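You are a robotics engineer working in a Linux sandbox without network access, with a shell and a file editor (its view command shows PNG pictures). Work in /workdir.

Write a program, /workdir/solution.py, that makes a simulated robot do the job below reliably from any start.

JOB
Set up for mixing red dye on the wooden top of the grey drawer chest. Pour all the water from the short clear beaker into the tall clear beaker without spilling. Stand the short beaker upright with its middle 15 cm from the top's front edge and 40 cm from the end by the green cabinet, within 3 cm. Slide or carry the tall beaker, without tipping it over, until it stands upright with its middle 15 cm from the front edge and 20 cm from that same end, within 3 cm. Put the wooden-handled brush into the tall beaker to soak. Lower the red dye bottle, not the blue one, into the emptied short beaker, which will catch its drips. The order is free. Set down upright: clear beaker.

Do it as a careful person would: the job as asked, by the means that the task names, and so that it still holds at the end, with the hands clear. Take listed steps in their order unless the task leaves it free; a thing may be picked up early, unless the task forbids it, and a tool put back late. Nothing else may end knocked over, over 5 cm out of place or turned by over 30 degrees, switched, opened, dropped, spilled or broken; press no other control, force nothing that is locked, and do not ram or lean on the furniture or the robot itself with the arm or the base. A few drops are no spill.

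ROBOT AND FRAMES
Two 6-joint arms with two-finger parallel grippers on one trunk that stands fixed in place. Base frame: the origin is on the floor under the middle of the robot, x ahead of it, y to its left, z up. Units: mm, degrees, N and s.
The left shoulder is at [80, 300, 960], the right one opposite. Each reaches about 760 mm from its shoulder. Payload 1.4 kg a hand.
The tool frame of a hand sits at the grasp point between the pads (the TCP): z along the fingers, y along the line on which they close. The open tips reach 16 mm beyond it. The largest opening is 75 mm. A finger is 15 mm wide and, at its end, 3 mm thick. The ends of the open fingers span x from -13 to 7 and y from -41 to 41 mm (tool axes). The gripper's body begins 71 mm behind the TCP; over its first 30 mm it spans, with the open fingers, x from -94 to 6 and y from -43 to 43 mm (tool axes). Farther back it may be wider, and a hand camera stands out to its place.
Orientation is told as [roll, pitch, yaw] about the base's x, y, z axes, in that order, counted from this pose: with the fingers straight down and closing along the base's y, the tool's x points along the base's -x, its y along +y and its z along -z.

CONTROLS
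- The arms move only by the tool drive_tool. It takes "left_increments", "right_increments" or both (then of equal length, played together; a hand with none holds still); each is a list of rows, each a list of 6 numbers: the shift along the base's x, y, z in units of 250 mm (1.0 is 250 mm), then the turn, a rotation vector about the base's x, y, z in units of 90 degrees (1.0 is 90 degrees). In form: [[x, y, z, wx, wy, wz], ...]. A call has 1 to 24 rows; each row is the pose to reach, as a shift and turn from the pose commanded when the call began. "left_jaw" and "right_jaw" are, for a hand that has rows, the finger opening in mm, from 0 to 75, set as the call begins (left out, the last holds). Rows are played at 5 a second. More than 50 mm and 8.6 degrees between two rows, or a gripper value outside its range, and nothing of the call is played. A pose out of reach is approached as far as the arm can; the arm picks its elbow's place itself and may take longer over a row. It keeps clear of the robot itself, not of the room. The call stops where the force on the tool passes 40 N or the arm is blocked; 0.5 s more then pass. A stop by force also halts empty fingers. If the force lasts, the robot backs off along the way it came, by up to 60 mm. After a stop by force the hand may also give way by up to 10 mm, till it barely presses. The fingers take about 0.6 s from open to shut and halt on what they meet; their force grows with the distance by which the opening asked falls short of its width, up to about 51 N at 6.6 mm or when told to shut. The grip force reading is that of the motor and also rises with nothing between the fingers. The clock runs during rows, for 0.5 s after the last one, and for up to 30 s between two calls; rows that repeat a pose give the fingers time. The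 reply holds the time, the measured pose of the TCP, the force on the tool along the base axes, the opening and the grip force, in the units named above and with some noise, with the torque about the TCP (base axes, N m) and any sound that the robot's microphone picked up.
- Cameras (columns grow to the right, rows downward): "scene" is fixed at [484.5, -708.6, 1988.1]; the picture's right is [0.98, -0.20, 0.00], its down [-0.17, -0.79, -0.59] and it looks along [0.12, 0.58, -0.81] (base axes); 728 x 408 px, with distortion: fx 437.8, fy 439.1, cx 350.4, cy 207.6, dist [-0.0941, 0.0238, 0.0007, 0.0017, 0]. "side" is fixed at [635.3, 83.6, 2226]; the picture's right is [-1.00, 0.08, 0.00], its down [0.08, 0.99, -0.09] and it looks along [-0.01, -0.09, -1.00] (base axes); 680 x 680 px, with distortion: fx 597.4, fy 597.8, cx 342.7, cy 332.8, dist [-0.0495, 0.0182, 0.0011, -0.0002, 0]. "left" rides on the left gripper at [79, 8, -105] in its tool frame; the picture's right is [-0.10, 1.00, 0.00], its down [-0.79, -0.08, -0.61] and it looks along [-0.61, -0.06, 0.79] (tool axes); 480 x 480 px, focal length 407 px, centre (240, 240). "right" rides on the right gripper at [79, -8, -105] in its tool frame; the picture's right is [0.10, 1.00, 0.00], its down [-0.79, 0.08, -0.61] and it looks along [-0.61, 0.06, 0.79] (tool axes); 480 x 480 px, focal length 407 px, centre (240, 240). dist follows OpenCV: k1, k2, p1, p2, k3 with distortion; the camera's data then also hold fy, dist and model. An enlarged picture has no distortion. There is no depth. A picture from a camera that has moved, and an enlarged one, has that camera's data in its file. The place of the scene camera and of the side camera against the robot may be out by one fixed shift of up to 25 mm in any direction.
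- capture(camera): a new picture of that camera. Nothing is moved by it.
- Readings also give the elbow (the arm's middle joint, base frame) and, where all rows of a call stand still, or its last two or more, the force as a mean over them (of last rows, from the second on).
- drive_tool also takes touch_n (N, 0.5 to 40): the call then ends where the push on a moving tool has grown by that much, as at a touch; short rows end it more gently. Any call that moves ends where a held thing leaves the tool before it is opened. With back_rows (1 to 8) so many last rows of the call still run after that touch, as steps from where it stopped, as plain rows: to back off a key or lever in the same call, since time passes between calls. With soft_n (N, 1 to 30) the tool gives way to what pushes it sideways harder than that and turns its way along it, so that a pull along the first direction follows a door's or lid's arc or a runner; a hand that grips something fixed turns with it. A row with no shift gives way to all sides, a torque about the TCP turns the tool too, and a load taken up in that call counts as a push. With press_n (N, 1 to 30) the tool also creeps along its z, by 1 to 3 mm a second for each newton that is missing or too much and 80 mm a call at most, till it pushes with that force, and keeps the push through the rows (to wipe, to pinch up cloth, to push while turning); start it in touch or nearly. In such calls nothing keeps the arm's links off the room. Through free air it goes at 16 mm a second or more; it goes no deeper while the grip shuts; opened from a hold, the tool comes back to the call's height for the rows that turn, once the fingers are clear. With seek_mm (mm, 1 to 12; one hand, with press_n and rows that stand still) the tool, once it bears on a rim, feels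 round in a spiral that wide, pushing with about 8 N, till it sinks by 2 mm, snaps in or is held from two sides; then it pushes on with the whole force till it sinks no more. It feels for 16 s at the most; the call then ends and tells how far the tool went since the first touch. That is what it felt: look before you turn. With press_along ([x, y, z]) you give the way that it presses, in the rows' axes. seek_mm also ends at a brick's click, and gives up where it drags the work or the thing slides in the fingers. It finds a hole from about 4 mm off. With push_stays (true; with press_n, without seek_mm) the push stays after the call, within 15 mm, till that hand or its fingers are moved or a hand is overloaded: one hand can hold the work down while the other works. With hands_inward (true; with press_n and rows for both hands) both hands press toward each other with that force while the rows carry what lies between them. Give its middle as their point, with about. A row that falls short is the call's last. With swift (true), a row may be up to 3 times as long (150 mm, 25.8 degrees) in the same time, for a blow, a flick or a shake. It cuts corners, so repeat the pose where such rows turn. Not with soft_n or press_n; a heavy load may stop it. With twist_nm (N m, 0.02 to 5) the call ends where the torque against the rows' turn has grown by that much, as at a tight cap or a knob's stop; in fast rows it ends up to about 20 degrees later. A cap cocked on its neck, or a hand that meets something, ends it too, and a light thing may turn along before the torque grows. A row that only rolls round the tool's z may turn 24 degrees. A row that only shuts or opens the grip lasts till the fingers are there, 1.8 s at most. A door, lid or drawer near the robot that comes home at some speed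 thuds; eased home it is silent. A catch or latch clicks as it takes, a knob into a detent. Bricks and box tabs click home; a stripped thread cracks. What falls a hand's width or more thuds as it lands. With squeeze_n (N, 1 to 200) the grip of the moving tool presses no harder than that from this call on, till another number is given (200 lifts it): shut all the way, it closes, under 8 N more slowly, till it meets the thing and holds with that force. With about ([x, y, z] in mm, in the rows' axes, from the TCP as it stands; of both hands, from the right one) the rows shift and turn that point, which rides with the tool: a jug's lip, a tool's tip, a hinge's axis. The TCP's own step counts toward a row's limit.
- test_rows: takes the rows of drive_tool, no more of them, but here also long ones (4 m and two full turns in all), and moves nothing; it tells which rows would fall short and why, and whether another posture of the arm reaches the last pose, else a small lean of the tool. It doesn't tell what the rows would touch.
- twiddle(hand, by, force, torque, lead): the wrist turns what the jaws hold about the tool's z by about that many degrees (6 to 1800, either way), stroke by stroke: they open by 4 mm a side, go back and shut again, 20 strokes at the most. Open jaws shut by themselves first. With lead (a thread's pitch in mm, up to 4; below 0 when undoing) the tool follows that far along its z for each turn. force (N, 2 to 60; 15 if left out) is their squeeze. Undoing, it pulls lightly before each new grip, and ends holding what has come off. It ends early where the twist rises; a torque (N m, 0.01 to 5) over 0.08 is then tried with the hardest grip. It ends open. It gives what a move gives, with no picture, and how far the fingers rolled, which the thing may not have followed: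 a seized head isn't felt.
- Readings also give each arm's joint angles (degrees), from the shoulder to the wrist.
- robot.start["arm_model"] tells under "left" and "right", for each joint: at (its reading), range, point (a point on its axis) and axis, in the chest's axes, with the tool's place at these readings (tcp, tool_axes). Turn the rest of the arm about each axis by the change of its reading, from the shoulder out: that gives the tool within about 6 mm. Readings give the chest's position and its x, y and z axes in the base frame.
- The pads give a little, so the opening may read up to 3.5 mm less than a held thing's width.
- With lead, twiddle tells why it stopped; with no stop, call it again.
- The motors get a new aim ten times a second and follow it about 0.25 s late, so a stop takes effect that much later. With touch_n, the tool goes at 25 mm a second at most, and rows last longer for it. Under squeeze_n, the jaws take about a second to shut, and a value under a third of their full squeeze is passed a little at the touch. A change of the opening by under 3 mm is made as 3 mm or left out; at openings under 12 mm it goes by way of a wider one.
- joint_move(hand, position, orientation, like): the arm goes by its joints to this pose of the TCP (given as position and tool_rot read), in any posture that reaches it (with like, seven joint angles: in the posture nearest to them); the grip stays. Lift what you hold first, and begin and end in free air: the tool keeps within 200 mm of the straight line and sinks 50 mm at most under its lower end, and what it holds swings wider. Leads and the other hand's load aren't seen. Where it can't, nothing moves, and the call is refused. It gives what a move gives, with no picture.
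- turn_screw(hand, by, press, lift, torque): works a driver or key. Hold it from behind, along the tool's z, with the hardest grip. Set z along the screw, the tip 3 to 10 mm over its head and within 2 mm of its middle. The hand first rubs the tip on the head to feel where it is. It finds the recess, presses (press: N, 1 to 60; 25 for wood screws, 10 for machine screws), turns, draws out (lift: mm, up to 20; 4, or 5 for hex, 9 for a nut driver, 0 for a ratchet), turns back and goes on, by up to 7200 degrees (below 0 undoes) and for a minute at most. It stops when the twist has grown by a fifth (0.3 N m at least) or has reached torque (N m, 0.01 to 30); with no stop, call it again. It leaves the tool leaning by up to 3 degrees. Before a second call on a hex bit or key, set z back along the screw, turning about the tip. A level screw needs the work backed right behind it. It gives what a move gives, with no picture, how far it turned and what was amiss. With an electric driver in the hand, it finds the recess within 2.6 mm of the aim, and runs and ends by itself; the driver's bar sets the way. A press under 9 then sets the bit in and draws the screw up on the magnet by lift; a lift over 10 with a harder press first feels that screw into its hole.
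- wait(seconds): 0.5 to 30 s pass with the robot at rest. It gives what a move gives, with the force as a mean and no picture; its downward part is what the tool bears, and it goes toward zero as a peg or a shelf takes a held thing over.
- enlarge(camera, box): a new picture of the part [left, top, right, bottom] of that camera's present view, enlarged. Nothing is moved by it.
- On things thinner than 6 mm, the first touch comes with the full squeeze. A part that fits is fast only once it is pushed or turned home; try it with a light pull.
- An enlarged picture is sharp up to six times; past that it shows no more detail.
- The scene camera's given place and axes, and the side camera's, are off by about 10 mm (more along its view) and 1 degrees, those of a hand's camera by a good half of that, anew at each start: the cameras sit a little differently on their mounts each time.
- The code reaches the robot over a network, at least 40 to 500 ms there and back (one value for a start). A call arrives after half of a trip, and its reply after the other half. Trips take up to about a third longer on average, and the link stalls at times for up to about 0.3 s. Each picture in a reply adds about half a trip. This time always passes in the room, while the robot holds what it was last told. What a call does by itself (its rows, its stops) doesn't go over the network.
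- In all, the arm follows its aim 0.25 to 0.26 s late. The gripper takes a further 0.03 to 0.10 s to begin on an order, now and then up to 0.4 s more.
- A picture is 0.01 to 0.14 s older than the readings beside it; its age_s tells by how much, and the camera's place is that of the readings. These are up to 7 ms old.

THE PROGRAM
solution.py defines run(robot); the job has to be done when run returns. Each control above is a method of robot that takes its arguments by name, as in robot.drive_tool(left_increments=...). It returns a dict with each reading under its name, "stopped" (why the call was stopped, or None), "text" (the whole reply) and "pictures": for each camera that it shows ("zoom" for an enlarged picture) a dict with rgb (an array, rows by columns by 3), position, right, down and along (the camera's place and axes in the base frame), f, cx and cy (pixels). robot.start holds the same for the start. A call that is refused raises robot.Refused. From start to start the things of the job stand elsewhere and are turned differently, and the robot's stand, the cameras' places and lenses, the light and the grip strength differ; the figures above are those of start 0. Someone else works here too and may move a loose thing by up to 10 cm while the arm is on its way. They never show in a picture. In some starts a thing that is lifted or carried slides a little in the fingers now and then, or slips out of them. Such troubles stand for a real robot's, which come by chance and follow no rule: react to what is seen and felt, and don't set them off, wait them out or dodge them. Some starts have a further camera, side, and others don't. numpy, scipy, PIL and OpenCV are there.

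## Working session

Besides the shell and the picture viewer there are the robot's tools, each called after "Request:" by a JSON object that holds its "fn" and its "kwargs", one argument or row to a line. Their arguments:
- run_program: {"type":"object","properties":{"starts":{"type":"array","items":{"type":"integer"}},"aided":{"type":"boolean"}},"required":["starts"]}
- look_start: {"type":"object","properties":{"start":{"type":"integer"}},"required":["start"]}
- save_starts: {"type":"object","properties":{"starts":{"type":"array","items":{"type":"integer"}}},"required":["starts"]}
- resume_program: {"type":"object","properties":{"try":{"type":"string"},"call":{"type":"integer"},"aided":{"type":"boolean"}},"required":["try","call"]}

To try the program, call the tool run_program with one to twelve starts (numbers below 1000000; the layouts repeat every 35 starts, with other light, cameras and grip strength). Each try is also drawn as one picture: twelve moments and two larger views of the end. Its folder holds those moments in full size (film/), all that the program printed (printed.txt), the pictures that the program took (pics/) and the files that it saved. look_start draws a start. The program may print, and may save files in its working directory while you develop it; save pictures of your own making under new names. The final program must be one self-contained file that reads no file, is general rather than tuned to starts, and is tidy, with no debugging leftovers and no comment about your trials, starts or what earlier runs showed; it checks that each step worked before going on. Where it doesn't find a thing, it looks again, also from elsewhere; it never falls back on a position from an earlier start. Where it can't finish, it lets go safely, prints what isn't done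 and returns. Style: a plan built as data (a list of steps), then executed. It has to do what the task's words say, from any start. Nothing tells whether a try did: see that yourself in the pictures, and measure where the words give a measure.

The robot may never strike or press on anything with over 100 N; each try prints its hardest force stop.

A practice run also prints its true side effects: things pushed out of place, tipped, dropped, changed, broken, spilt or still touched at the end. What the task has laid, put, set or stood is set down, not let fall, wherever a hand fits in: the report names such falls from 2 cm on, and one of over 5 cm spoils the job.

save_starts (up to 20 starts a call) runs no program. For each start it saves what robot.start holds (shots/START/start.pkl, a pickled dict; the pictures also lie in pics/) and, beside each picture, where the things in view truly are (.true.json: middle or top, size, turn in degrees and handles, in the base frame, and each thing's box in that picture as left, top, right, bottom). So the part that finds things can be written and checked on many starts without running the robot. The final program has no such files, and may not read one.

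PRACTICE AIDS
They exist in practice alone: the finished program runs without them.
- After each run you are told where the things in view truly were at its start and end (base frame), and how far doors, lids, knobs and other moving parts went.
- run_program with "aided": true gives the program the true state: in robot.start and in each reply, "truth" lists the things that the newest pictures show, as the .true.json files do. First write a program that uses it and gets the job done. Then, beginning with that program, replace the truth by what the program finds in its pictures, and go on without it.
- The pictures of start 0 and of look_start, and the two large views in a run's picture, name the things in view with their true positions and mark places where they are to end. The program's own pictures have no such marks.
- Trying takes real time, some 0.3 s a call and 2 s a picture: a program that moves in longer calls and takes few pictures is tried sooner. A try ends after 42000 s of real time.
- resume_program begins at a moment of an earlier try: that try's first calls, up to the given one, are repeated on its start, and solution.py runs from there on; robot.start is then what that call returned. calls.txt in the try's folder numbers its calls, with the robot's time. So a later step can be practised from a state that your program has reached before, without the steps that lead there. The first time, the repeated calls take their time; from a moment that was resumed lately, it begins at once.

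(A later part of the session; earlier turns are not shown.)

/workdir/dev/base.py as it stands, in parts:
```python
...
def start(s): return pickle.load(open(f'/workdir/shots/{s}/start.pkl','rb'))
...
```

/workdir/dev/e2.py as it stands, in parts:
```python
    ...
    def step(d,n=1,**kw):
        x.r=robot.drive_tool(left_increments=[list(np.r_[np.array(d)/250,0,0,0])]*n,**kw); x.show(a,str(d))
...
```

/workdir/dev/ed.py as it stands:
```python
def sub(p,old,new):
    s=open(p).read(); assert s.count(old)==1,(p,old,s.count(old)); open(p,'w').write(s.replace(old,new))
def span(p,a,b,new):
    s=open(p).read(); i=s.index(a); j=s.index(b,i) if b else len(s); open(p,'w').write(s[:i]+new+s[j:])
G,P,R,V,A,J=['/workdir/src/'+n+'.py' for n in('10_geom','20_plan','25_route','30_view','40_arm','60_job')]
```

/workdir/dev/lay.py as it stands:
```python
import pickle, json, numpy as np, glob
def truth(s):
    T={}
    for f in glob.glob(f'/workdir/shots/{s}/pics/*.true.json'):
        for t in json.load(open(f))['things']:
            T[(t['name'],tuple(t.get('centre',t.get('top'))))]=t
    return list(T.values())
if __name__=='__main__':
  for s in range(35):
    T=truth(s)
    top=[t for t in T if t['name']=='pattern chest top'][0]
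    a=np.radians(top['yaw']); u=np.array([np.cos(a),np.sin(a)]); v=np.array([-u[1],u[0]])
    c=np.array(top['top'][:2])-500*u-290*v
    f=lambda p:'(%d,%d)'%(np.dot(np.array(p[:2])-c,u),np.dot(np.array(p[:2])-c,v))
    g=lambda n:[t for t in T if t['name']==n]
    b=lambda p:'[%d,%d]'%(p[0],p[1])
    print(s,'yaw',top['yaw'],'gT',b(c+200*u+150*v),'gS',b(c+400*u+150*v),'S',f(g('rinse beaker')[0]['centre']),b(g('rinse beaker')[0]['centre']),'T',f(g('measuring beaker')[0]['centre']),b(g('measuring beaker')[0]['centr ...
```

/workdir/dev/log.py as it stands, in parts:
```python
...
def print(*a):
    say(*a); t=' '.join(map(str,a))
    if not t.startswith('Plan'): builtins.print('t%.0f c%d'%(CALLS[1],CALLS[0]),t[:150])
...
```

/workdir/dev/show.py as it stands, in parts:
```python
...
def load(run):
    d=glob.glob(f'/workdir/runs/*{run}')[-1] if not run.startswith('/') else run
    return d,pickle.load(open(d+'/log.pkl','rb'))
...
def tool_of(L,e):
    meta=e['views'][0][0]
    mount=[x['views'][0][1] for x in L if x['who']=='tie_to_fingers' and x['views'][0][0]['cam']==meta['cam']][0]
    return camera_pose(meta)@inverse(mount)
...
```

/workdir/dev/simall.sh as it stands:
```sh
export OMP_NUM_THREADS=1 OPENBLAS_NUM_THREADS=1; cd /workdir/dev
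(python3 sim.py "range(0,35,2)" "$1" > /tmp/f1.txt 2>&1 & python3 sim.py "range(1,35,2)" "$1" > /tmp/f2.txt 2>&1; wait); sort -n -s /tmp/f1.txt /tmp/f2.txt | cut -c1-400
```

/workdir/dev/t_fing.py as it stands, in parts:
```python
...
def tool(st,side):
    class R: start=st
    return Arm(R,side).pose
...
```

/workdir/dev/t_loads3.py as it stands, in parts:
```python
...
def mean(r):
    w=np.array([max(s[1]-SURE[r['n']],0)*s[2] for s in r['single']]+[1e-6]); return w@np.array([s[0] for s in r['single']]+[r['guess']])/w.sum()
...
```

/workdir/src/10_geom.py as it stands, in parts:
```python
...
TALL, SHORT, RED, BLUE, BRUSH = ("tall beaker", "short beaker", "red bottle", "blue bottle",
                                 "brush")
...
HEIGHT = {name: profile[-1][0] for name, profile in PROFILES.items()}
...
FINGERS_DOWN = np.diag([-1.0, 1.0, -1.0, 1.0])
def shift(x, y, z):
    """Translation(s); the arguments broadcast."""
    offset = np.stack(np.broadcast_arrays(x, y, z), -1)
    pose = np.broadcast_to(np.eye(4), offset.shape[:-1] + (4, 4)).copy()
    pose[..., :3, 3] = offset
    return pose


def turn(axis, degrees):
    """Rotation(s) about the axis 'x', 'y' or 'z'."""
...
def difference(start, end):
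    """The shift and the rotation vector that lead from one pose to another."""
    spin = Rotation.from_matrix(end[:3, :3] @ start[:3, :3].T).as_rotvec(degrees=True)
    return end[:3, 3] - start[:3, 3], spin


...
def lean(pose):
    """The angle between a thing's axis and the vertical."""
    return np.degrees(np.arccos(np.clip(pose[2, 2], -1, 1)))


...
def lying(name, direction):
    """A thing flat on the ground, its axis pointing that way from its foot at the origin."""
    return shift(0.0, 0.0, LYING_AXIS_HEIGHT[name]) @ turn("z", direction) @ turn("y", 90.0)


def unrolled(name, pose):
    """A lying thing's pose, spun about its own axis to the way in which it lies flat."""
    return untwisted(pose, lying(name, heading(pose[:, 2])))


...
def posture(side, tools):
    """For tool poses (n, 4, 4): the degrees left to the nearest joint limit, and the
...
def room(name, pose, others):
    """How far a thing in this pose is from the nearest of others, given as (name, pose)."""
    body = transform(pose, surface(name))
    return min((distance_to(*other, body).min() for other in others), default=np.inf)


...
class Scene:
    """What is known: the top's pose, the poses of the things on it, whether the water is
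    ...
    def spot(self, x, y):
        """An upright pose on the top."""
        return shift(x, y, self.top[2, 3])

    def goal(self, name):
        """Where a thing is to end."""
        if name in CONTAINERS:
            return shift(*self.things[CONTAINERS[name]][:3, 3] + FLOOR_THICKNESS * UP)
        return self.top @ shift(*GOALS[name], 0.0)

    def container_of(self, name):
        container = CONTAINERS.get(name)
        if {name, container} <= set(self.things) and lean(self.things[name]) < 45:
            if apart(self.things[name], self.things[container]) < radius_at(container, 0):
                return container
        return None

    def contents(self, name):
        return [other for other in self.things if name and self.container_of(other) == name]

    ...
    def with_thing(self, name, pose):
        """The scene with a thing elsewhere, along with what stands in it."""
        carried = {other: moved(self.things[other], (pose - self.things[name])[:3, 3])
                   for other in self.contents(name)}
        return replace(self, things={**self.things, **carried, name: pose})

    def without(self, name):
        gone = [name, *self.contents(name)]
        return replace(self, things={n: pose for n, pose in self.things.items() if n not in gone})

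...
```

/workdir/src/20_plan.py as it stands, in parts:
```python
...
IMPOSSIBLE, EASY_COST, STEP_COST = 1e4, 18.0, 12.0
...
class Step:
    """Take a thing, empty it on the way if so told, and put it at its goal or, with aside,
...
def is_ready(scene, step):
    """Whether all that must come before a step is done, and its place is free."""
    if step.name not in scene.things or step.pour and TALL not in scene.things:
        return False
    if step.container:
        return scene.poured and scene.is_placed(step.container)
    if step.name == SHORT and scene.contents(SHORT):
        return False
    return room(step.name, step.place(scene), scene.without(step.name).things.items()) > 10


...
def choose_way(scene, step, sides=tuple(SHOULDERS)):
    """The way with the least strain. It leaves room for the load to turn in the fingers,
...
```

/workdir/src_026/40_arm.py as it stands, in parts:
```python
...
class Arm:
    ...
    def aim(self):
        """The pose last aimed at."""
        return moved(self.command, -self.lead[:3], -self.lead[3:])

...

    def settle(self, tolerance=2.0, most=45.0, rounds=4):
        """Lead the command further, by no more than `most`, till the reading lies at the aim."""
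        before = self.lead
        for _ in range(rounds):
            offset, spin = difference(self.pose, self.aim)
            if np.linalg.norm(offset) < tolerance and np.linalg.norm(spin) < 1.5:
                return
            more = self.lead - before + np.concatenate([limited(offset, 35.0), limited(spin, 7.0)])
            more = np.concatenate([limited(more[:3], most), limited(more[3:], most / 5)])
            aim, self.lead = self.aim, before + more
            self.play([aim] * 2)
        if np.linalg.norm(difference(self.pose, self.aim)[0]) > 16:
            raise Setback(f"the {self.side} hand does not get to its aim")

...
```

Request:
{"fn": "run_program", "kwargs": {
  "starts": [518,524,530,536],
  "aided": true
}}

```text
start 518: the program ran to its end; ended at 654 s after 304 calls; force stops 0; side effects: none; picture: runs/028_start518/film.png
truly, at the start (base frame, mm): rinse beaker middle [569.0, 23.0, 970.0], turned 123.0 degrees; measuring beaker middle [571.0, -157.0, 995.0], turned -126.0 degrees; pattern chest top top [645.0, -43.0, 920.0], turned -86.0 degrees; cement brush middle [409.0, -37.0, 928.0], turned 167.0 degrees; dye bottle middle [642.0, 166.0, 985.0], turned 168.0 degrees; counter pattern middle [522.0, -445.0, 921.0], turned -86.0 degrees; dye bottle middle [733.0, 310.0, 985.0], turned 94.0 degrees
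truly, at the end (base frame, mm): rinse beaker middle [464.0, 74.0, 970.0], turned 149.0 degrees; measuring beaker middle [453.0, 273.0, 995.0], turned -63.0 degrees; pattern chest top top [645.0, -43.0, 920.0], turned -86.0 degrees; cement brush middle [445.0, 267.0, 1012.0], turned 54.0 degrees; dye bottle middle [633.0, 162.0, 945.0], turned 177.0 degrees; counter pattern middle [522.0, -445.0, 921.0], turned -86.0 degrees; pattern chest size thirty-five drawer middle [537.0, -50.0, 799.0], slid to 0.0 (shut 0.0, open 437.0)
truly, parts that move: pattern chest size thirty-five drawer slides from 0 (shut) to 437 (open) mm: 0 at the start, 0 to 0 on the way, 0 at the end; pattern chest size thirty-six drawer slides from 0 (shut) to 437 (open) mm: 0 at the start, 0 to 0 on the way, 0 at the end; pattern chest size thirty-seven drawer slides from 0 (shut) to 437 (open) mm: 0 at the start, 0 to 0 on the way, 0 at the end
t47 c15 Setback: the tall beaker is no longer where it stood
t263 c118 Setback: the short beaker hangs by the fingertips alone
t510 c236 Setback: practice topple
t647 c304 Not done: put the red bottle into the short beaker
t647 c304 END {'short': [399.0, 147.0], 'red b': [258.0, 327.0], 'tall ': [200.0, 148.0], 'blue ': [182.0, 429.0], 'brush': [200.0, 148.0]} [304, 646.7]

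start 524: the program ran to its end; ended at 673 s after 343 calls; force stops 0; side effects: none; picture: runs/028_start524/film.png
truly, at the start (base frame, mm): rinse beaker middle [610.0, 150.0, 970.0], turned 52.0 degrees; measuring beaker middle [622.0, -50.0, 995.0], turned 169.0 degrees; pattern chest top top [697.0, -25.0, 920.0], turned -83.0 degrees; cement brush middle [411.0, 172.0, 928.0], turned 97.0 degrees; dye bottle middle [643.0, 398.0, 985.0], turned -38.0 degrees; counter pattern middle [580.0, -291.0, 921.0], turned -83.0 degrees; pattern chest size thirty-five drawer middle [590.0, -37.0, 799.0], slid to 0.0 (shut 0.0, open 437.0); pattern chest size thirty-six drawer middle [590.0, -37.0, 692.0], slid to 0.0 (shut 0.0, open 437.0)
truly, at the end (base frame, mm): rinse beaker middle [510.0, 80.0, 970.0], turned 49.0 degrees; measuring beaker middle [494.0, 282.0, 995.0], turned -148.0 degrees; pattern chest top top [697.0, -25.0, 920.0], turned -83.0 degrees; cement brush middle [489.0, 272.0, 1013.0], turned 35.0 degrees; dye bottle middle [638.0, 386.0, 945.0], turned -1.0 degrees; counter pattern middle [580.0, -291.0, 921.0], turned -83.0 degrees
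truly, parts that move: pattern chest size thirty-five drawer slides from 0 (shut) to 437 (open) mm: 0 at the start, 0 to 0 on the way, 0 at the end; pattern chest size thirty-six drawer slides from 0 (shut) to 437 (open) mm: 0 at the start, 0 to 0 on the way, 0 at the end; pattern chest size thirty-seven drawer slides from 0 (shut) to 437 (open) mm: 0 at the start, 0 to 0 on the way, 0 at the end
t335 c190 Setback: practice topple
t485 c259 Setback: the hand's camera does not see the brush where it stood
t584 c300 Setback: no way to put the red bottle into the short beaker
t667 c343 Not done: put the red bottle into the short beaker
t667 c343 END {'tall ': [201.0, 156.0], 'short': [403.0, 148.0], 'red b': [49.0, 318.0], 'blue ': [39.0, 431.0], 'brush': [201.0, 156.0]} [343, 667.4]

start 530: the program ran to its end; ended at 628 s after 359 calls; force stops 0; side effects: none; picture: runs/028_start530/film.png
truly, at the start (base frame, mm): rinse beaker middle [604.0, -28.0, 970.0], turned -155.0 degrees; measuring beaker middle [601.0, -157.0, 995.0], turned 99.0 degrees; pattern chest top top [712.0, -152.0, 920.0], turned -84.0 degrees; cement brush middle [440.0, 53.0, 928.0], turned -163.0 degrees; dye bottle middle [753.0, 241.0, 985.0], turned -147.0 degrees; counter pattern middle [591.0, -429.0, 921.0], turned -84.0 degrees; pattern chest size thirty-five drawer middle [605.0, -162.0, 799.0], slid to 0.0 (shut 0.0, open 437.0); pattern chest size thirty-six drawer middle [605.0, -162.0, 692.0], slid to 0.0 (shut 0.0, open 437.0); pattern chest size thirty-seven drawer middle [605.0, -162.0, 585.0], slid to 0.0 (shut 0.0, open 437.0)
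truly, at the end (base frame, mm): rinse beaker middle [532.0, -33.0, 970.0], turned -179.0 degrees; measuring beaker middle [511.0, 160.0, 995.0], turned 142.0 degrees; pattern chest top top [712.0, -152.0, 920.0], turned -84.0 degrees; cement brush middle [511.0, 172.0, 1018.0], turned -124.0 degrees; dye bottle middle [750.0, 253.0, 945.0], turned -180.0 degrees; counter pattern middle [591.0, -429.0, 921.0], turned -84.0 degrees; pattern chest size thirty-five drawer middle [605.0, -162.0, 799.0], slid to 0.0 (shut 0.0, open 437.0)
truly, parts that move: pattern chest size thirty-five drawer slides from 0 (shut) to 437 (open) mm: 0 at the start, 0 to 0 on the way, 0 at the end; pattern chest size thirty-six drawer slides from 0 (shut) to 437 (open) mm: 0 at the start, 0 to 0 on the way, 0 at the end; pattern chest size thirty-seven drawer slides from 0 (shut) to 437 (open) mm: 0 at the start, 0 to 0 on the way, 0 at the end
t239 c135 Setback: the left hand does not get to its aim
t299 c166 Setback: the short beaker has slid too far in the fingers to be raised
t509 c291 Setback: practice topple
t623 c359 Not done: put the red bottle into the short beaker
t623 c359 END {'tall ': [200.0, 151.0], 'short': [396.0, 153.0], 'red b': [66.0, 402.0], 'blue ': [37.0, 444.0], 'brush': [200.0, 151.0]} [359, 623.0]

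start 536: the program ran to its end; ended at 458 s after 243 calls; force stops 0; side effects: none; picture: runs/028_start536/film.png
truly, at the start (base frame, mm): rinse beaker middle [536.0, 37.0, 970.0], turned -130.0 degrees; measuring beaker middle [585.0, -105.0, 995.0], turned -172.0 degrees; pattern chest top top [655.0, -41.0, 920.0], turned -86.0 degrees; cement brush middle [381.0, 144.0, 928.0], turned -81.0 degrees; dye bottle middle [753.0, 162.0, 985.0], turned -112.0 degrees; counter pattern middle [531.0, -424.0, 921.0], turned -86.0 degrees; pattern chest size thirty-five drawer middle [548.0, -48.0, 799.0], slid to 0.0 (shut 0.0, open 437.0)
truly, at the end (base frame, mm): rinse beaker middle [479.0, 75.0, 970.0], turned -126.0 degrees; measuring beaker middle [469.0, 275.0, 995.0], turned -132.0 degrees; pattern chest top top [655.0, -41.0, 920.0], turned -86.0 degrees; cement brush middle [474.0, 274.0, 1018.0], turned 0.0 degrees; dye bottle middle [766.0, 147.0, 945.0], turned -162.0 degrees; counter pattern middle [531.0, -424.0, 921.0], turned -86.0 degrees; pattern chest size thirty-five drawer middle [548.0, -48.0, 799.0], slid to 0.0 (shut 0.0, open 437.0)
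truly, parts that move: pattern chest size thirty-five drawer slides from 0 (shut) to 437 (open) mm: 0 at the start, 0 to 0 on the way, 0 at the end; pattern chest size thirty-six drawer slides from 0 (shut) to 437 (open) mm: 0 at the start, 0 to 0 on the way, 0 at the end; pattern chest size thirty-seven drawer slides from 0 (shut) to 437 (open) mm: 0 at the start, 0 to 0 on the way, 0 at the end
t333 c178 Setback: practice topple
t452 c243 Not done: put the red bottle into the short beaker
t452 c243 END {'tall ': [200.0, 154.0], 'short': [400.0, 151.0], 'red b': [285.0, 426.0], 'blue ': [161.0, 431.0], 'brush': [200.0, 154.0]} [243, 452.2]
```

```bash
cd /workdir/dev && export OMP_NUM_THREADS=1 OPENBLAS_NUM_THREADS=1 && python3 scan.py 028 | cut -c1-700; grep -v "^      " ../runs/028_start518/log.txt | grep -B22 "fingertips alone" | cut -c1-150; echo; grep -v "^      " ../runs/028_start530/log.txt | grep -B25 -A32 "does not get to its aim" | cut -c1-150
```

```text
028_start518 Setback: the tall beaker is no longer where it stood | sink 15->13 right t149 c58 | hold: lean 1.3 w 3.9 | Setback: the short beaker hangs by the fingertips alone | hold: lean 1.9 w 3.9 | Setback: practice topple
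028_start524 Setback: practice topple | c209 err [-1, -3, 13, 0, 0, 0] lead [-1, 2, -10, 1, 2, 0] | #254 sight brush 0.22 [-23, 14, -4, 2, -1, 0] | Setback: the hand's camera does not see the brush where it stood | Setback: no way to put the red bottle into the short beaker
028_start530 Setback: the left hand does not get to its aim | Setback: the short beaker has slid too far in the fingers to be raised | hold: lean 2.5 w 2.9 | Setback: practice topple
028_start536 hold: lean 6.0 w 4.0 | Setback: practice topple
  sink 15->0 left t216 c91 [457, 319, 1060] err [0, 1, 10, 0, -1, 0] lead [4, 2, 1, 0, 0, 0] w 4.5
  set_jaw left t219 c92 [456, 319, 1061] err [0, 0, 11, 0, -1, 0] lead [4, 2, 1, 0, 0, 0] w 39.5
  settle left t222 c93 [447, 319, 1106] err [-1, -1, 1, 0, 0, 0] lead [0, 0, 0, 0, 0, 0] w 39.5
  realign [-0.  -0.  -4.8]
== pour the water and stand the short beaker at its place: left pitch 46 cost 16
    134 sight short beaker m 0.76/0.84 [-4.4, -7.2, 7.2, -0.5, -0.7, -0.0]
  realign [-5.3 -6.5 10.9]
== pour the water and stand the short beaker at its place: left pitch 46 cost 17
  settle left t244 c102 [540, -4, 1062] err [1, 1, 0, 0, 0, 0] lead [0, -2, -8, 1, 1, -1] w 39.5
    135 sight short beaker m 0.79/0.46 [0.4, 0.8, -4.6, -0.7, 0.2, -0.0]
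  settle left t253 c108 [546, -10, 1014] err [0, -1, -2, 0, 0, 0] lead [1, 0, 4, -1, -1, 0] w 39.5
  set_jaw left t255 c109 [546, -10, 1014] err [0, -1, -2, 0, 0, 0] lead [0, 0, 0, 0, 0, 0] w 7.0
    136 check_hold short beaker m 0.74/0.57 [1.7, 0.2, 3.9, 1.1, -1.2, -0.2]
  hold: lean 1.9 w 7.0 tcp in thing [ -2.9 -36.5  86.5] err [0, -1, -2, 0, 0, 0]
  realign [-0.  -0.  -3.4]
  settle left t263 c115 [549, -13, 1030] err [2, -2, 4, 0, -1, 0] lead [3, 1, -6, 2, 0, 0] w 3.9
    137 check_hold short beaker m 0.39/0.60 [1.0, -1.0, -2.4, 0.9, 1.5, -0.4]
    138 check_hold short beaker m 0.71/0.53 [4.5, -2.5, -17.3, 2.1, 2.6, 2.3]
  hold: lean 1.3 w 3.9 tcp in thing [-10.4 -37.2 103.5] err [2, -2, 4, 0, -1, 0]
    139 find_load short beaker m 0.71/0.82 [-4.4, -0.3, -1.9, 0.6, 1.8, 0.1]
  realign [2.6 0.9 0. ]
  load: lean 2.4 level 7.5
Setback: the short beaker hangs by the fingertips alone

  settle left t188 c103 [441, -40, 1078] err [-1, 0, 0, 0, 0, 0] lead [2, -2, -4, 0, 0, 0] w 5.2
    103 check_hold tall beaker m 0.77/0.30 [-1.8, 2.3, 0.0, 0.6, -0.2, 0.5]
  hold: lean 1.3 w 5.2 tcp in thing [  1.7 -46.9 135.5] err [-1, 0, 0, 0, 0, 0]
    104 find_load tall beaker m 0.70/0.81 [2.9, -2.6, -3.7, 1.4, 1.3, 0.4]
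    105 find_load tall beaker m 0.79/0.83 [3.3, -4.8, -0.2, 0.6, 0.7, 0.2]
  realign [-4.1  4.7  0. ]
  load: lean 1.2 level 7.3
  settle left t196 c108 [497, 116, 1078] err [1, 1, 0, 0, 0, 0] lead [1, 0, 3, 0, 0, 1] w 5.2
    110 check_hold tall beaker m 0.81/0.30 [1.4, -1.5, -0.3, -1.5, -1.3, -0.4]
  hold: lean 1.9 w 5.2 tcp in thing [  1.7 -46.9 134.8] err [1, 1, 0, 0, 0, 0]
    111 find_load tall beaker m 0.68/0.77 [-4.6, 1.5, -1.1, 1.9, 0.1, 0.4]
    112 find_load tall beaker m 0.69/0.77 [-4.5, 2.1, -1.8, 1.8, 0.3, -0.1]
    113 find_load tall beaker m 0.79/0.64 [-1.4, -1.3, 1.0, 1.0, 1.0, -1.8]
  realign [2.3 1.4 0. ]
  load: lean 0.8 level 7.3
  settle left t203 c115 [498, 117, 1078] err [0, 0, 1, 0, 0, 0] lead [3, -3, -6, 0, 0, 0] w 5.2
  sink 15->-3 left t209 c120 [501, 115, 1060] err [3, -1, 8, 0, -1, 0] lead [3, -3, -6, 0, 0, 0] w 5.2
  set_jaw left t211 c121 [501, 116, 1060] err [3, -1, 8, 0, -1, 0] lead [3, -3, -6, 0, 0, 0] w 40.3
  settle left t215 c123 [493, 119, 1107] err [0, 1, 4, 0, -1, 0] lead [-1, -4, -5, 0, 1, 0] w 40.3
  realign [-0.  -0.  -7.3]
== pour the water and stand the short beaker at its place: left pitch 55 cost 26
    138 sight short beaker m 0.65/0.84 [3.5, -5.4, 7.8, -0.9, -0.6, -0.0]
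    139 sight short beaker m 0.65/0.84 [2.7, -4.8, 7.7, -1.4, -0.7, 0.0]
  realign [ 3.  -4.5 11. ]
== pour the water and stand the short beaker at its place: left pitch 55 cost 32
Setback: the left hand does not get to its aim
  settle left t242 c137 [567, -40, 1086] err [-1, -1, -1, 0, 0, 0] lead [-3, -3, 2, 0, 0, 0] w 37.1
  realign [ -0.  -0. -11.]
Plan: pour the water and stand the short beaker at its place; put the red bottle into the short beaker; put the brush into the tall beaker
== pour the water and stand the short beaker at its place: left pitch 58 cost 38
    165 sight short beaker m 0.74/0.76 [2.5, -2.3, 6.7, -1.6, -1.1, -0.0]
  realign [ 1.1 -0.2  8.4]
== pour the water and stand the short beaker at its place: left pitch 55 cost 34
  settle left t276 c148 [578, -50, 1057] err [1, 0, -2, 0, 0, 0] lead [-1, -4, -13, 1, 2, 1] w 37.1
    166 sight short beaker m 0.73/0.44 [-3.2, -5.5, -2.6, 0.2, -0.4, 0.0]
  settle left t284 c154 [582, -62, 1014] err [1, 0, -4, 0, 0, 0] lead [-2, -4, -1, 0, 0, 0] w 37.1
  set_jaw left t286 c155 [581, -62, 1015] err [1, 0, -4, 0, 0, 0] lead [0, 0, 0, 0, 0, 0] w 10.7
    167 check_hold short beaker m 0.71/0.39 [-2.6, 1.1, 8.7, -0.1, 0.2, 0.3]
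  hold: lean 2.0 w 10.7 tcp in thing [ -1.5 -35.8  84. ] err [1, 0, -4, 0, 0, 0]
  realign [0.  0.  2.5]
  settle left t288 c158 [581, -62, 1027] err [-1, 0, -1, 0, 0, 0] lead [6, -4, 11, -1, -2, 0] w 10.7
    168 check_hold short beaker m 0.74/0.39 [-0.9, 0.1, -0.3, 0.5, 0.1, -0.1]
  hold: lean 1.4 w 10.7 tcp in thing [ -0.9 -35.1  84.4] err [-1, 0, -1, 0, 0, 0]
    169 find_load short beaker m 0.72/0.77 [2.8, 0.3, 2.0, 2.5, 0.7, -1.1]
    170 find_load short beaker m 0.79/0.72 [3.1, 2.3, 2.1, 1.4, 0.9, -2.4]
  realign [-3.4 -0.3 -0. ]
  load: lean 0.9 level 10.8
  settle left t299 c166 [526, -9, 1032] err [0, 1, 4, 0, 0, 0] lead [-3, 4, -10, 0, 3, 0] w 2.9
Setback: the short beaker has slid too far in the fingers to be raised
  settle left t309 c172 [490, -25, 1032] err [1, 0, 4, -1, -1, 0] lead [-8, 3, -23, 2, 5, -1] w 2.9
    179 check_hold short beaker m 0.37/0.42 [4.1, -2.2, 3.7, 0.2, 0.4, -0.3]
    180 check_hold short beaker m 0.75/0.45 [10.9, -5.8, -20.6, -1.0, -1.3, -3.1]
  hold: lean 2.5 w 2.9 tcp in thing [-11.3 -36.6 105.4] err [1, 0, 4, -1, -1, 0]
    181 find_load short beaker m 0.59/0.83 [-0.3, 8.4, -1.7, 2.9, 2.2, -0.8]
    182 find_load short beaker m 0.60/0.83 [-0.6, 9.8, -3.3, 2.7, 2.3, 0.1]
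    183 find_load short beaker m 0.74/0.85 [1.2, 4.8, 2.4, 1.7, 1.5, -0.5]
  realign [-2.4 -3.9 -0. ]
  load: lean 0.5 level 10.8
```

```bash
cd /workdir/dev && export OMP_NUM_THREADS=1 OPENBLAS_NUM_THREADS=1 && ls ../runs/028_start530 ../runs/028_start530/film; sed -n 126,140p ../runs/028_start530/calls.txt; python3 - <<'E'
from show import *
d,L=load('028_start530'); T={}
for e in L:
    for m,_,_ in e['views']:
        if m.get('truth'): T[m['call']]=m['truth']
for c in sorted(T):
    if 120<c<150: print(c,[(t['name'][:5],t['centre']) for t in T[c] if 'beaker' in t['name']])
e=L[138]; tool=tool_of(L,e); print(tool.round(2), posture('left',tool[None]))
e=L[166]; tool=tool_of(L,e); print(tool.round(2), posture('left',tool[None]))
d,L=load('028_start524'); T={}
for e in L:
    for m,_,_ in e['views']:
        if m.get('truth'): T[m['call']]=m['truth']
for c in sorted(T):
    if 245<c<270: print(c,[(t['name'][:5],t['centre']) for t in T[c] if 'brush' in t['name']])
E
grep -v "^      " ../runs/028_start524/log.txt | sed -n '/practice topple/,$p' | cut -c1-150 | head -70
```

```text
../runs/028_start530:
calls.txt
film
film.png
log.pkl
log.txt
pics
printed.txt
solution.py

../runs/028_start530/film:
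00_0s.png
01_53s.png
02_80s.png
03_104s.png
04_136s.png
05_172s.png
06_205s.png
07_269s.png
08_338s.png
09_422s.png
10_522s.png
11_628s.png
126 219.0 s enlarge
127 228.7 s drive_tool
128 228.8 s enlarge
129 229.0 s enlarge
130 230.8 s capture
131 234.8 s drive_tool
132 235.8 s drive_tool
133 236.7 s drive_tool
134 237.7 s drive_tool
135 238.7 s drive_tool
136 240.5 s drive_tool
137 241.5 s drive_tool
138 241.6 s enlarge
139 241.8 s enlarge
140 250.0 s drive_tool
125 [('rinse', [604.0, -28.0, 970.0]), ('measu', [512.0, 160.0, 995.0])]
126 [('rinse', [604.0, -28.0, 970.0]), ('measu', [512.0, 160.0, 995.0])]
128 [('rinse', [604.0, -28.0, 970.0]), ('measu', [512.0, 160.0, 995.0])]
129 [('rinse', [604.0, -28.0, 970.0]), ('measu', [512.0, 160.0, 995.0])]
130 [('rinse', [604.0, -28.0, 970.0]), ('measu', [512.0, 160.0, 995.0])]
138 [('rinse', [604.0, -28.0, 970.0]), ('measu', [512.0, 160.0, 995.0])]
139 [('rinse', [604.0, -28.0, 970.0]), ('measu', [512.0, 160.0, 995.0])]
141 [('rinse', [604.0, -28.0, 970.0]), ('measu', [512.0, 160.0, 995.0])]
142 [('rinse', [604.0, -28.0, 970.0]), ('measu', [512.0, 160.0, 995.0])]
144 [('rinse', [604.0, -28.0, 970.0]), ('measu', [512.0, 160.0, 995.0])]
145 [('rinse', [604.0, -28.0, 970.0]), ('measu', [512.0, 160.0, 995.0])]
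146 [('rinse', [604.0, -28.0, 970.0]), ('measu', [512.0, 160.0, 995.0])]
149 [('rinse', [604.0, -28.0, 970.0]), ('measu', [512.0, 160.0, 995.0])]
[[-4.80000e-01  5.00000e-01  7.20000e-01  5.15940e+02]
 [ 3.20000e-01  8.60000e-01 -3.90000e-01  1.86900e+01]
 [-8.20000e-01  5.00000e-02 -5.70000e-01  1.05125e+03]
 [ 0.00000e+00  0.00000e+00  0.00000e+00  1.00000e+00]] (array([41.08141899]), array([[ 154.38614867,  238.86911335, 1207.28202339]]), array([[ 365.56734945,  102.09381073, 1224.59840376]]))
[[-4.00000e-01  6.40000e-01  6.60000e-01  5.78130e+02]
 [ 3.80000e-01  7.70000e-01 -5.20000e-01 -5.05200e+01]
 [-8.40000e-01  4.00000e-02 -5.50000e-01  1.05697e+03]
 [ 0.00000e+00  0.00000e+00  0.00000e+00  1.00000e+00]] (array([6.01036945]), array([[ 235.65566335,  184.26339098, 1142.92180554]]), array([[ 434.68971069,   53.12315172, 1225.33858568]]))
252 [('cemen', [478.0, 282.0, 1015.0])]
253 [('cemen', [478.0, 282.0, 1015.0])]
254 [('cemen', [478.0, 282.0, 1015.0])]
255 [('cemen', [478.0, 282.0, 1015.0])]
257 [('cemen', [478.0, 282.0, 1015.0])]
258 [('cemen', [478.0, 282.0, 1015.0])]
259 [('cemen', [478.0, 282.0, 1015.0])]
261 [('cemen', [478.0, 282.0, 1015.0])]
262 [('cemen', [478.0, 282.0, 1015.0])]
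264 [('cemen', [478.0, 282.0, 1015.0])]
265 [('cemen', [478.0, 282.0, 1015.0])]
267 [('cemen', [478.0, 282.0, 1015.0])]
268 [('cemen', [478.0, 282.0, 1015.0])]
269 [('cemen', [478.0, 282.0, 1015.0])]
Setback: practice topple
  settle left t338 c192 [623, 398, 1124] err [0, 1, 1, 0, 0, 0] lead [-5, 2, 14, 0, -1, 0] w 0.0
    176 find_inside neck m 0.10/2.00 [-13.7, 5.5, 0.9, 0.0, 0.0, 0.0]
    180 find_inside handle m 0.16/1.00 [25.4, 34.8, -2.5, -9.5, 4.6, 0.0]
  realign [-0.  -0.  -5.3]
    183 find_inside neck m 0.11/2.00 [-13.3, 4.5, 0.9, 0.0, 0.0, 0.0]
    187 find_inside handle m 0.16/2.00 [-26.6, 55.5, -12.8, -22.2, -9.7, 0.0]
Plan: put the brush into the tall beaker
== put the brush into the tall beaker: left pitch 95 cost 25
    204 sight brush m 0.77/1.00 [-6.4, -2.3, 0.8, 0.2, 1.2, 2.7]
  realign [-8.  -2.5  1. ]
== put the brush into the tall beaker: left pitch 95 cost 31
  settle left t373 c203 [412, 98, 977] err [0, 0, 1, 1, 0, 0] lead [-1, 0, 2, 0, 0, 0] w 44.3
    205 sight brush m 0.88/0.11 [-4.0, -6.9, -5.6, 1.3, 0.2, 1.0]
  settle left t381 c209 [417, 88, 940] err [-1, -3, 13, 0, 0, 0] lead [-1, 2, -10, 1, 2, 0] w 44.3
  set_jaw left t382 c210 [415, 88, 937] err [-2, -2, 9, 0, 1, 0] lead [0, 0, 0, 0, 0, 0] w 17.3
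  hold: lean 91.8 w 17.3 tcp in thing [ -7.    0.  166.4] err [-2, -2, 9, 0, 1, 0]
  realign [0.  0.  0.9]
  settle left t387 c213 [416, 88, 965] err [1, 0, 3, 0, 0, 0] lead [-1, 0, 21, -1, -3, 0] w 17.1
  hold: lean 91.5 w 17.1 tcp in thing [ -7.    0.  166.4] err [1, 0, 3, 0, 0, 0]
    206 find_load brush m 0.62/0.96 [10.8, 11.7, -13.8, -5.1, -3.6, -4.3]
    207 find_load brush m 0.64/0.96 [8.2, 6.9, -22.4, -25.0, -5.7, 0.6]
    208 find_load brush m 0.82/0.83 [7.7, 7.7, 0.2, 1.6, -2.1, -4.0]
  realign [-3.7 -8.6  3.6]
  load: lean 91.5 level 5.5
  settle left t395 c217 [391, 66, 1062] err [0, 0, 2, 0, -1, 0] lead [0, -1, 17, -2, -3, 0] w 16.9
  settle left t399 c219 [428, 130, 1115] err [1, 1, 1, 0, 0, 0] lead [-1, 0, 17, -2, -2, 2] w 16.9
  settle left t402 c220 [457, 192, 1264] err [0, 1, -4, 0, 0, -1] lead [-1, 0, 17, -2, -2, 2] w 16.9
  settle left t406 c222 [483, 270, 1266] err [0, 1, -1, 0, 0, 0] lead [0, 1, 17, 0, -2, 2] w 16.9
  hold: lean 0.1 w 16.9 tcp in thing [ -7.    0.  166.4] err [0, 1, -1, 0, 0, 0]
    213 find_load brush m 0.49/0.97 [19.4, -2.1, -3.8, -1.2, -6.5, 3.4]
    214 find_load brush m 0.54/0.99 [22.5, 4.0, 1.3, -3.7, -5.0, 4.6]
  realign [-10.3   0.8   4.7]
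  load: lean 6.3 level 10.2
  settle left t411 c226 [472, 270, 1272] err [0, 1, 0, 0, 0, 0] lead [-1, -1, 18, 0, -2, 2] w 16.9
  sink 171->5 left t439 c246 [474, 270, 1106] err [2, 1, 21, 0, -3, 0] lead [-1, -1, 18, 0, -2, 2] w 16.9
  set_jaw left t441 c247 [474, 269, 1102] err [1, 0, 17, 0, -3, 0] lead [-1, -1, 18, 0, -2, 2] w 43.9
  settle left t446 c250 [444, 269, 1118] err [0, 0, 2, 0, 0, 0] lead [-1, -2, 20, 0, -2, 2] w 43.9
  realign [ -0.   -0.  -10.2]
    220 find_inside neck m 0.09/2.00 [-13.5, 4.9, 0.6, 0.0, 0.0, 0.0]
    224 find_inside handle m 0.66/2.00 [-32.2, 1.0, -8.6, 0.4, -18.7, 0.0]
  realign [0. 0. 0.]
    236 find_inside neck m 0.10/2.00 [-13.4, 4.5, 1.0, 0.0, 0.0, 0.0]
    240 find_inside handle m 0.67/2.00 [-32.5, 1.1, -8.2, 0.3, -18.4, 0.0]
Plan: set the brush aside; put the red bottle into the short beaker; put the brush into the tall beaker
== set the brush aside: right pitch 105 cost 27
    254 sight brush m 0.22/0.63 [-23.2, 14.4, -3.5, 1.7, -0.8, 0.0]
    255 sight brush m 0.25/0.62 [-26.6, 15.5, -3.6, -0.3, -3.1, -0.0]
Setback: the hand's camera does not see the brush where it stood
  settle right t490 c260 [414, 189, 1034] err [2, 1, 3, 1, 0, 0] lead [0, 0, 0, 0, 0, 0] w 43.9
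    257 find_inside neck m 0.10/2.00 [-14.0, 5.2, 1.4, 0.0, 0.0, 0.0]
    261 find_inside handle m 0.67/2.00 [-30.7, 0.1, -10.3, -2.4, -19.8, 0.0]
  realign [0. 0. 0.]
    263 find_inside neck m 0.10/2.00 [-13.5, 4.5, 0.8, 0.0, 0.0, 0.0]
    267 find_inside handle m 0.67/2.00 [-33.4, 0.6, -6.7, -1.3, -16.8, 0.0]
Plan: set the tall beaker aside; put the red bottle into the short beaker; stand the tall beaker at its place
== set the tall beaker aside: left pitch 43 cost 40
    281 sight tall beaker m 0.66/0.63 [16.6, 7.1, 2.0, -1.9, 0.1, -0.0]
    282 sight tall beaker m 0.66/0.66 [22.4, 5.5, 0.6, -2.6, -0.3, -0.0]
  realign [16.7 10.9  5.9]
== set the tall beaker aside: left pitch 46 cost 40
  settle left t538 c272 [489, 329, 1106] err [0, 0, 0, 0, 0, 0] lead [-3, -2, 13, 2, -1, 2] w 40.0
    283 sight tall beaker m 0.65/0.32 [2.9, -3.4, -1.3, -0.5, 0.0, -0.0]
    284 sight tall beaker m 0.65/0.32 [3.5, -3.5, -1.4, -0.4, -0.2, -0.0]
  settle left t542 c274 [499, 325, 1061] err [-1, 1, -1, 0, 0, 0] lead [-3, -2, 13, 2, -1, 2] w 40.0
  set_jaw left t544 c275 [499, 326, 1060] err [-1, 1, -2, 0, 0, 0] lead [0, 0, 0, 0, 0, 0] w 6.1
    285 check_hold tall beaker m 0.86/0.31 [1.3, -0.2, 2.5, -0.3, -0.8, -0.3]
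  hold: lean 2.3 w 6.1 tcp in thing [ -2.2  46.3 137.1] err [-1, 1, -2, 0, 0, 0]
  realign [-0.  -0.  -2.7]
  settle left t547 c278 [498, 326, 1074] err [-2, 1, -2, 0, 1, 0] lead [8, 0, 12, 0, -2, 0] w 6.1
```

```bash
cd /workdir && cat > solution.py <<'E'
def run(robot):
    print(robot.start["text"])
    robot.capture(camera="scene"); robot.capture(camera="left")
E
```

```text
(no output)
```

Request:
{"fn": "resume_program", "kwargs": {
  "try": "028_start530",
  "call": 135,
  "aided": true
}}

```text
start 530: the program ran to its end; ended at 239 s after 2 calls; force stops 0; side effects: none; picture: runs/029_start530/film.png
truly, at the start (base frame, mm): rinse beaker middle [604.0, -28.0, 970.0], turned -155.0 degrees; measuring beaker middle [601.0, -157.0, 995.0], turned 99.0 degrees; pattern chest top top [712.0, -152.0, 920.0], turned -84.0 degrees; cement brush middle [440.0, 53.0, 928.0], turned -163.0 degrees; dye bottle middle [753.0, 241.0, 985.0], turned -147.0 degrees; counter pattern middle [591.0, -429.0, 921.0], turned -84.0 degrees; pattern chest size thirty-five drawer middle [605.0, -162.0, 799.0], slid to 0.0 (shut 0.0, open 437.0); pattern chest size thirty-six drawer middle [605.0, -162.0, 692.0], slid to 0.0 (shut 0.0, open 437.0); pattern chest size thirty-seven drawer middle [605.0, -162.0, 585.0], slid to 0.0 (shut 0.0, open 437.0)
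truly, at the end (base frame, mm): rinse beaker middle [604.0, -28.0, 970.0], turned -155.0 degrees; measuring beaker middle [512.0, 160.0, 995.0], turned 141.0 degrees; pattern chest top top [712.0, -152.0, 920.0], turned -84.0 degrees; cement brush middle [502.0, -311.0, 929.0], turned 120.0 degrees; dye bottle middle [753.0, 241.0, 985.0], turned -147.0 degrees; pattern chest size thirty-five drawer middle [605.0, -162.0, 799.0], slid to 0.0 (shut 0.0, open 437.0); counter pattern middle [591.0, -429.0, 921.0], turned -84.0 degrees; dye bottle middle [775.0, 333.0, 985.0], turned 96.0 degrees; felt piece middle [879.0, -335.0, 921.0], its own corners [[995.0, -418.0, 921.0], [965.0, -223.0, 921.0], [768.0, -253.0, 921.0], [799.0, -448.0, 921.0]], 100% lying open
truly, parts that move: pattern chest size thirty-five drawer slides from 0 (shut) to 437 (open) mm: 0 at the start, 0 to 0 on the way, 0 at the end; pattern chest size thirty-six drawer slides from 0 (shut) to 437 (open) mm: 0 at the start, 0 to 0 on the way, 0 at the end; pattern chest size thirty-seven drawer slides from 0 (shut) to 437 (open) mm: 0 at the start, 0 to 0 on the way, 0 at the end
clock: 238.7
left_position: [574.9, -44.6, 1043.4]
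left_tool_rot: [4.3, -54.2, -53.3]
left_force: [7.4, -4.0, 2.4]
left_wrist_torque: [0.01, 0.1, -0.03]
left_gripper_width: 37.1
left_grasp_force: 0.0
left_joint angles: [31.0, 48.1, 0.0, 36.2, 42.6, 76.3, -13.2]
left_elbow: [244.8, 188.1, 1136.0]
right_position: [287.0, -300.5, 1020.9]
right_tool_rot: [-0.8, -50.9, 0.3]
right_force: [0.8, -1.2, 1.0]
right_wrist_torque: [0.02, -0.07, -0.01]
right_gripper_width: 40.3
right_grasp_force: 0.0
right_joint angles: [0.5, -47.5, 0.0, 135.6, 41.0, 90.9, 0.1]
right_elbow: [-114.1, -301.0, 1139.2]
left joints allow a turn about the tool's z of: [100.0, -130.0]
chest position: [0.0, -0.0, 960.2]
chest axes: [[1.0, 0.0, 0.0], [0.0, 1.0, 0.0], [0.0, 0.0, 1.0]]
```

```bash
cd /workdir && cat > solution.py <<'E'
def run(robot):
    print(*[l for l in robot.start["text"].split("\n") if not l.startswith(("right","chest"))])
E
```

```text
(no output)
```

Request:
{"fn": "resume_program", "kwargs": {
  "try": "028_start530",
  "call": 134
}}

```text
start 530: the program ran to its end; ended at 238 s after 0 calls; force stops 0; side effects: none; picture: runs/030_start530/film.png
truly, at the start (base frame, mm): rinse beaker middle [604.0, -28.0, 970.0], turned -155.0 degrees; measuring beaker middle [601.0, -157.0, 995.0], turned 99.0 degrees; pattern chest top top [712.0, -152.0, 920.0], turned -84.0 degrees; cement brush middle [440.0, 53.0, 928.0], turned -163.0 degrees; dye bottle middle [753.0, 241.0, 985.0], turned -147.0 degrees; counter pattern middle [591.0, -429.0, 921.0], turned -84.0 degrees; pattern chest size thirty-five drawer middle [605.0, -162.0, 799.0], slid to 0.0 (shut 0.0, open 437.0); pattern chest size thirty-six drawer middle [605.0, -162.0, 692.0], slid to 0.0 (shut 0.0, open 437.0); pattern chest size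 thirty-seven drawer middle [605.0, -162.0, 585.0], slid to 0.0 (shut 0.0, open 437.0)
truly, at the end (base frame, mm): rinse beaker middle [604.0, -28.0, 970.0], turned -155.0 degrees; measuring beaker middle [512.0, 160.0, 995.0], turned 141.0 degrees; pattern chest top top [712.0, -152.0, 920.0], turned -84.0 degrees; cement brush middle [502.0, -311.0, 929.0], turned 120.0 degrees; dye bottle middle [753.0, 241.0, 985.0], turned -147.0 degrees; pattern chest size thirty-five drawer middle [605.0, -162.0, 799.0], slid to 0.0 (shut 0.0, open 437.0); counter pattern middle [591.0, -429.0, 921.0], turned -84.0 degrees; pattern chest size thirty-six drawer middle [605.0, -162.0, 692.0], slid to 0.0 (shut 0.0, open 437.0); dye bottle middle [775.0, 333.0, 985.0], turned 96.0 degrees; felt piece middle [879.0, -335.0, 921.0], its own corners [[995.0, -418.0, 921.0], [965.0, -223.0, 921.0], [768.0, -253.0, 921.0], [799.0, -448.0, 921.0]], 100% lying open
truly, parts that move: pattern chest size thirty-five drawer slides from 0 (shut) to 437 (open) mm: 0 at the start, 0 to 0 on the way, 0 at the end; pattern chest size thirty-six drawer slides from 0 (shut) to 437 (open) mm: 0 at the start, 0 to 0 on the way, 0 at the end; pattern chest size thirty-seven drawer slides from 0 (shut) to 437 (open) mm: 0 at the start, 0 to 0 on the way, 0 at the end
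clock: 237.7 left_position: [575.0, -44.4, 1058.5] left_tool_rot: [4.7, -55.6, -54.0] left_force: [1.1, -0.7, 1.3] left_wrist_torque: [-0.06, 0.05, 0.01] left_gripper_width: 37.1 left_grasp_force: 0.0 left_joint angles: [30.9, 48.3, 0.0, 33.2, 44.2, 75.7, -13.2] left_elbow: [245.8, 189.1, 1136.0] left joints allow a turn about the tool's z of: [100.0, -130.0]
```

Request:
{"fn": "resume_program", "kwargs": {
  "try": "028_start530",
  "call": 133
}}

```text
start 530: the program ran to its end; ended at 237 s after 0 calls; force stops 0; side effects: none; picture: runs/031_start530/film.png
truly, at the start (base frame, mm): rinse beaker middle [604.0, -28.0, 970.0], turned -155.0 degrees; measuring beaker middle [601.0, -157.0, 995.0], turned 99.0 degrees; pattern chest top top [712.0, -152.0, 920.0], turned -84.0 degrees; cement brush middle [440.0, 53.0, 928.0], turned -163.0 degrees; dye bottle middle [753.0, 241.0, 985.0], turned -147.0 degrees; counter pattern middle [591.0, -429.0, 921.0], turned -84.0 degrees; pattern chest size thirty-five drawer middle [605.0, -162.0, 799.0], slid to 0.0 (shut 0.0, open 437.0); pattern chest size thirty-six drawer middle [605.0, -162.0, 692.0], slid to 0.0 (shut 0.0, open 437.0); pattern chest size thirty-seven drawer middle [605.0, -162.0, 585.0], slid to 0.0 (shut 0.0, open 437.0)
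truly, at the end (base frame, mm): rinse beaker middle [604.0, -28.0, 970.0], turned -155.0 degrees; measuring beaker middle [512.0, 160.0, 995.0], turned 141.0 degrees; pattern chest top top [712.0, -152.0, 920.0], turned -84.0 degrees; cement brush middle [502.0, -311.0, 929.0], turned 120.0 degrees; dye bottle middle [753.0, 241.0, 985.0], turned -147.0 degrees; pattern chest size thirty-five drawer middle [605.0, -162.0, 799.0], slid to 0.0 (shut 0.0, open 437.0); counter pattern middle [591.0, -429.0, 921.0], turned -84.0 degrees; pattern chest size thirty-six drawer middle [605.0, -162.0, 692.0], slid to 0.0 (shut 0.0, open 437.0); dye bottle middle [775.0, 333.0, 985.0], turned 96.0 degrees; felt piece middle [879.0, -335.0, 921.0], its own corners [[995.0, -418.0, 921.0], [965.0, -223.0, 921.0], [768.0, -253.0, 921.0], [799.0, -448.0, 921.0]], 100% lying open
truly, parts that move: pattern chest size thirty-five drawer slides from 0 (shut) to 437 (open) mm: 0 at the start, 0 to 0 on the way, 0 at the end; pattern chest size thirty-six drawer slides from 0 (shut) to 437 (open) mm: 0 at the start, 0 to 0 on the way, 0 at the end; pattern chest size thirty-seven drawer slides from 0 (shut) to 437 (open) mm: 0 at the start, 0 to 0 on the way, 0 at the end
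clock: 236.7 left_position: [575.3, -44.1, 1058.6] left_tool_rot: [4.7, -55.6, -54.0] left_force: [0.7, -0.6, 1.6] left_wrist_torque: [-0.03, 0.09, 0.02] left_gripper_width: 37.1 left_grasp_force: 0.0 left_joint angles: [30.8, 48.3, 0.0, 33.2, 44.1, 75.7, -13.2] left_elbow: [245.8, 189.1, 1136.0] left joints allow a turn about the tool's z of: [100.0, -130.0]
```

```bash
cd /workdir/dev && python3 - <<'E'
import re,glob,numpy as np
E=[]
for f in sorted(glob.glob('/workdir/runs/02[5-8]*/log.txt')):
    ls=[l for l in open(f) if not l.startswith('      ')]
    for k,l in enumerate(ls):
        if m:=re.match(r'  settle (\w+) t\d+ (c\d+) (\[.*?\]) err (\[.*?\]) lead (\[.*?\])',l):
            e=eval(m[4]); p=eval(m[3]); E.append(np.linalg.norm(e[:3]))
            if E[-1]>7 and p[2]>960: print(f.split('/')[3],m[2],p,e,'next:',ls[k+1].strip()[:28])
print(len(E),np.percentile(E,[50,90,99]))
E
```

```text
025_start517 c85 [540, 20, 1129] [1, 2, -7, -1, 1, 0] next: settle right t186 c86 [522, 
025_start517 c91 [511, 57, 1168] [2, 2, -7, -1, 0, 0] next: settle right t199 c93 [499, 
025_start518 c237 [456, 277, 1254] [3, 2, -8, 0, 0, 0] next: hold: lean 0.5 w 17.1 tcp in
025_start522 c185 [749, 424, 1037] [0, 0, -11, 0, 1, 0] next: 195 check_hold red bottle m 
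026_start531 c21 [530, -69, 1102] [1, -1, -8, 0, 0, 0] next: 27 sight tall beaker m 0.72/
026_start535 c138 [784, 178, 1055] [0, 0, -9, 0, 0, 0] next: 135 check_hold red bottle m 
026_start536 c175 [760, 161, 1046] [1, -1, -7, 0, 0, 0] next: set_jaw left t332 c176 [760,
026_start537 c21 [634, -2, 1124] [0, 0, 9, 0, -1, 0] next: 27 sight tall beaker m 0.70/
027_start579 c123 [602, -311, 1182] [-2, 1, 9, 0, -1, 0] next: 113 check_hold short beaker 
027_start587 c72 [544, 19, 1122] [2, 2, -15, -1, 1, 0] next: settle right t168 c73 [527, 
027_start589 c102 [529, -131, 1017] [0, 1, -7, 1, 1, 0] next: set_jaw left t216 c103 [530,
028_start530 c289 [757, 238, 1088] [1, 0, -7, 0, 1, 0] next: set_jaw left t505 c290 [756,
028_start536 c171 [752, 163, 1057] [-1, 0, 7, 0, 0, 0] next: set_jaw left t320 c172 [753,
2009 [2.         4.12310563 8.72289031]
```

```bash
cd /workdir/dev && export OMP_NUM_THREADS=1 OPENBLAS_NUM_THREADS=1 && python3 - <<'E'
from ed import *
sub(A,'''    def settle(self, tolerance=2.0, most=45.0, rounds=4):
        """Lead the command further, by no more than `most`, till the reading lies at the aim."""
        before = self.lead
        for _ in range(rounds):
            offset, spin = difference(self.pose, self.aim)
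            if np.linalg.norm(offset) < tolerance and np.linalg.norm(spin) < 1.5:
                return
''','''    def settle(self, tolerance=2.0, most=45.0, rounds=None):
        """Lead the command further, by no more than `most`, till the reading lies at the aim.
        The joints stick and then overshoot, so the later rounds are content with less."""
        before = self.lead
        for slack in (0, 0, 0, 1, 3, 3, 3)[:rounds]:
            offset, spin = difference(self.pose, self.aim)
            if np.linalg.norm(offset) < tolerance + slack and np.linalg.norm(spin) < 1.5 + slack:
                return
''')
sub(P,'''    if step.name == SHORT and scene.contents(SHORT):
        return False
''','''    if {SHORT: scene.contents(SHORT), BRUSH: scene.container_of(BRUSH)}.get(step.name):
        return False
''')
E
cat > t_lie2.py <<'E'
import base
from base import *
S=pickle.load(open('/workdir/dev/scenes.pkl','rb'))
g0,a0=base.grips,base.attitudes
def variant(pitches,maxroll):
    def grips(name,container,filled):
        pitch=np.array(pitches,float)
        return shift(0.0, 0.0, HEIGHT[name] - 8.5) @ turn("y", -pitch) @ FINGERS_DOWN @ shift(1.0, 0.0, -4.0),((pitch-50)/20)**2
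    def att(name,pose):
        if lean(pose)>45:
            roll=np.arange(-maxroll,maxroll+1,5.); return unrolled(name,pose)@turn('z',roll),(roll/15)**2
        return a0(name,pose)
    base.grips,base.attitudes=grips,att
for pitches,mr in((range(30,96,5),20),(range(30,96,5),45),(range(30,116,5),45),(range(30,116,5),60)):
    variant(pitches,mr); rnd=np.random.default_rng(0); ok=[]
    for lay in range(35):
        sc=Scene(S[lay][0],dict(S[lay][1]),poured=True).without(BRUSH); sc=sc.with_thing(TALL,sc.goal(TALL)).with_thing(SHORT,sc.goal(SHORT))
        for _ in range(6):
            u=rnd.uniform(0,1); p=u*S[lay][1][RED][:2,3]+(1-u)*sc.things[SHORT][:2,3]+rnd.normal(0,20,2)
            pose=sc.spot(*p)@lying(RED,rnd.uniform(0,360))
            if room(RED,pose,sc.without(RED).things.items())<0: continue
            ok.append(choose_way(sc.with_thing(RED,pose),Step(RED)).cost<IMPOSSIBLE)
    print(pitches,mr,len(ok),np.mean(ok).round(2))
E
python3 t_lie2.py
```

```text
range(30, 96, 5) 20 135 0.16
range(30, 96, 5) 45 135 0.27
range(30, 116, 5) 45 135 0.27
range(30, 116, 5) 60 135 0.33
```

```bash
cd /workdir/dev && (bash simall.sh "[0]" > /tmp/simall.txt 2>&1; cut -c1-150 /tmp/simall.txt)
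```

```text
Still running in the background as job /tmp/bash_jobs.1000/ee2376151935 (pid 10823).
```

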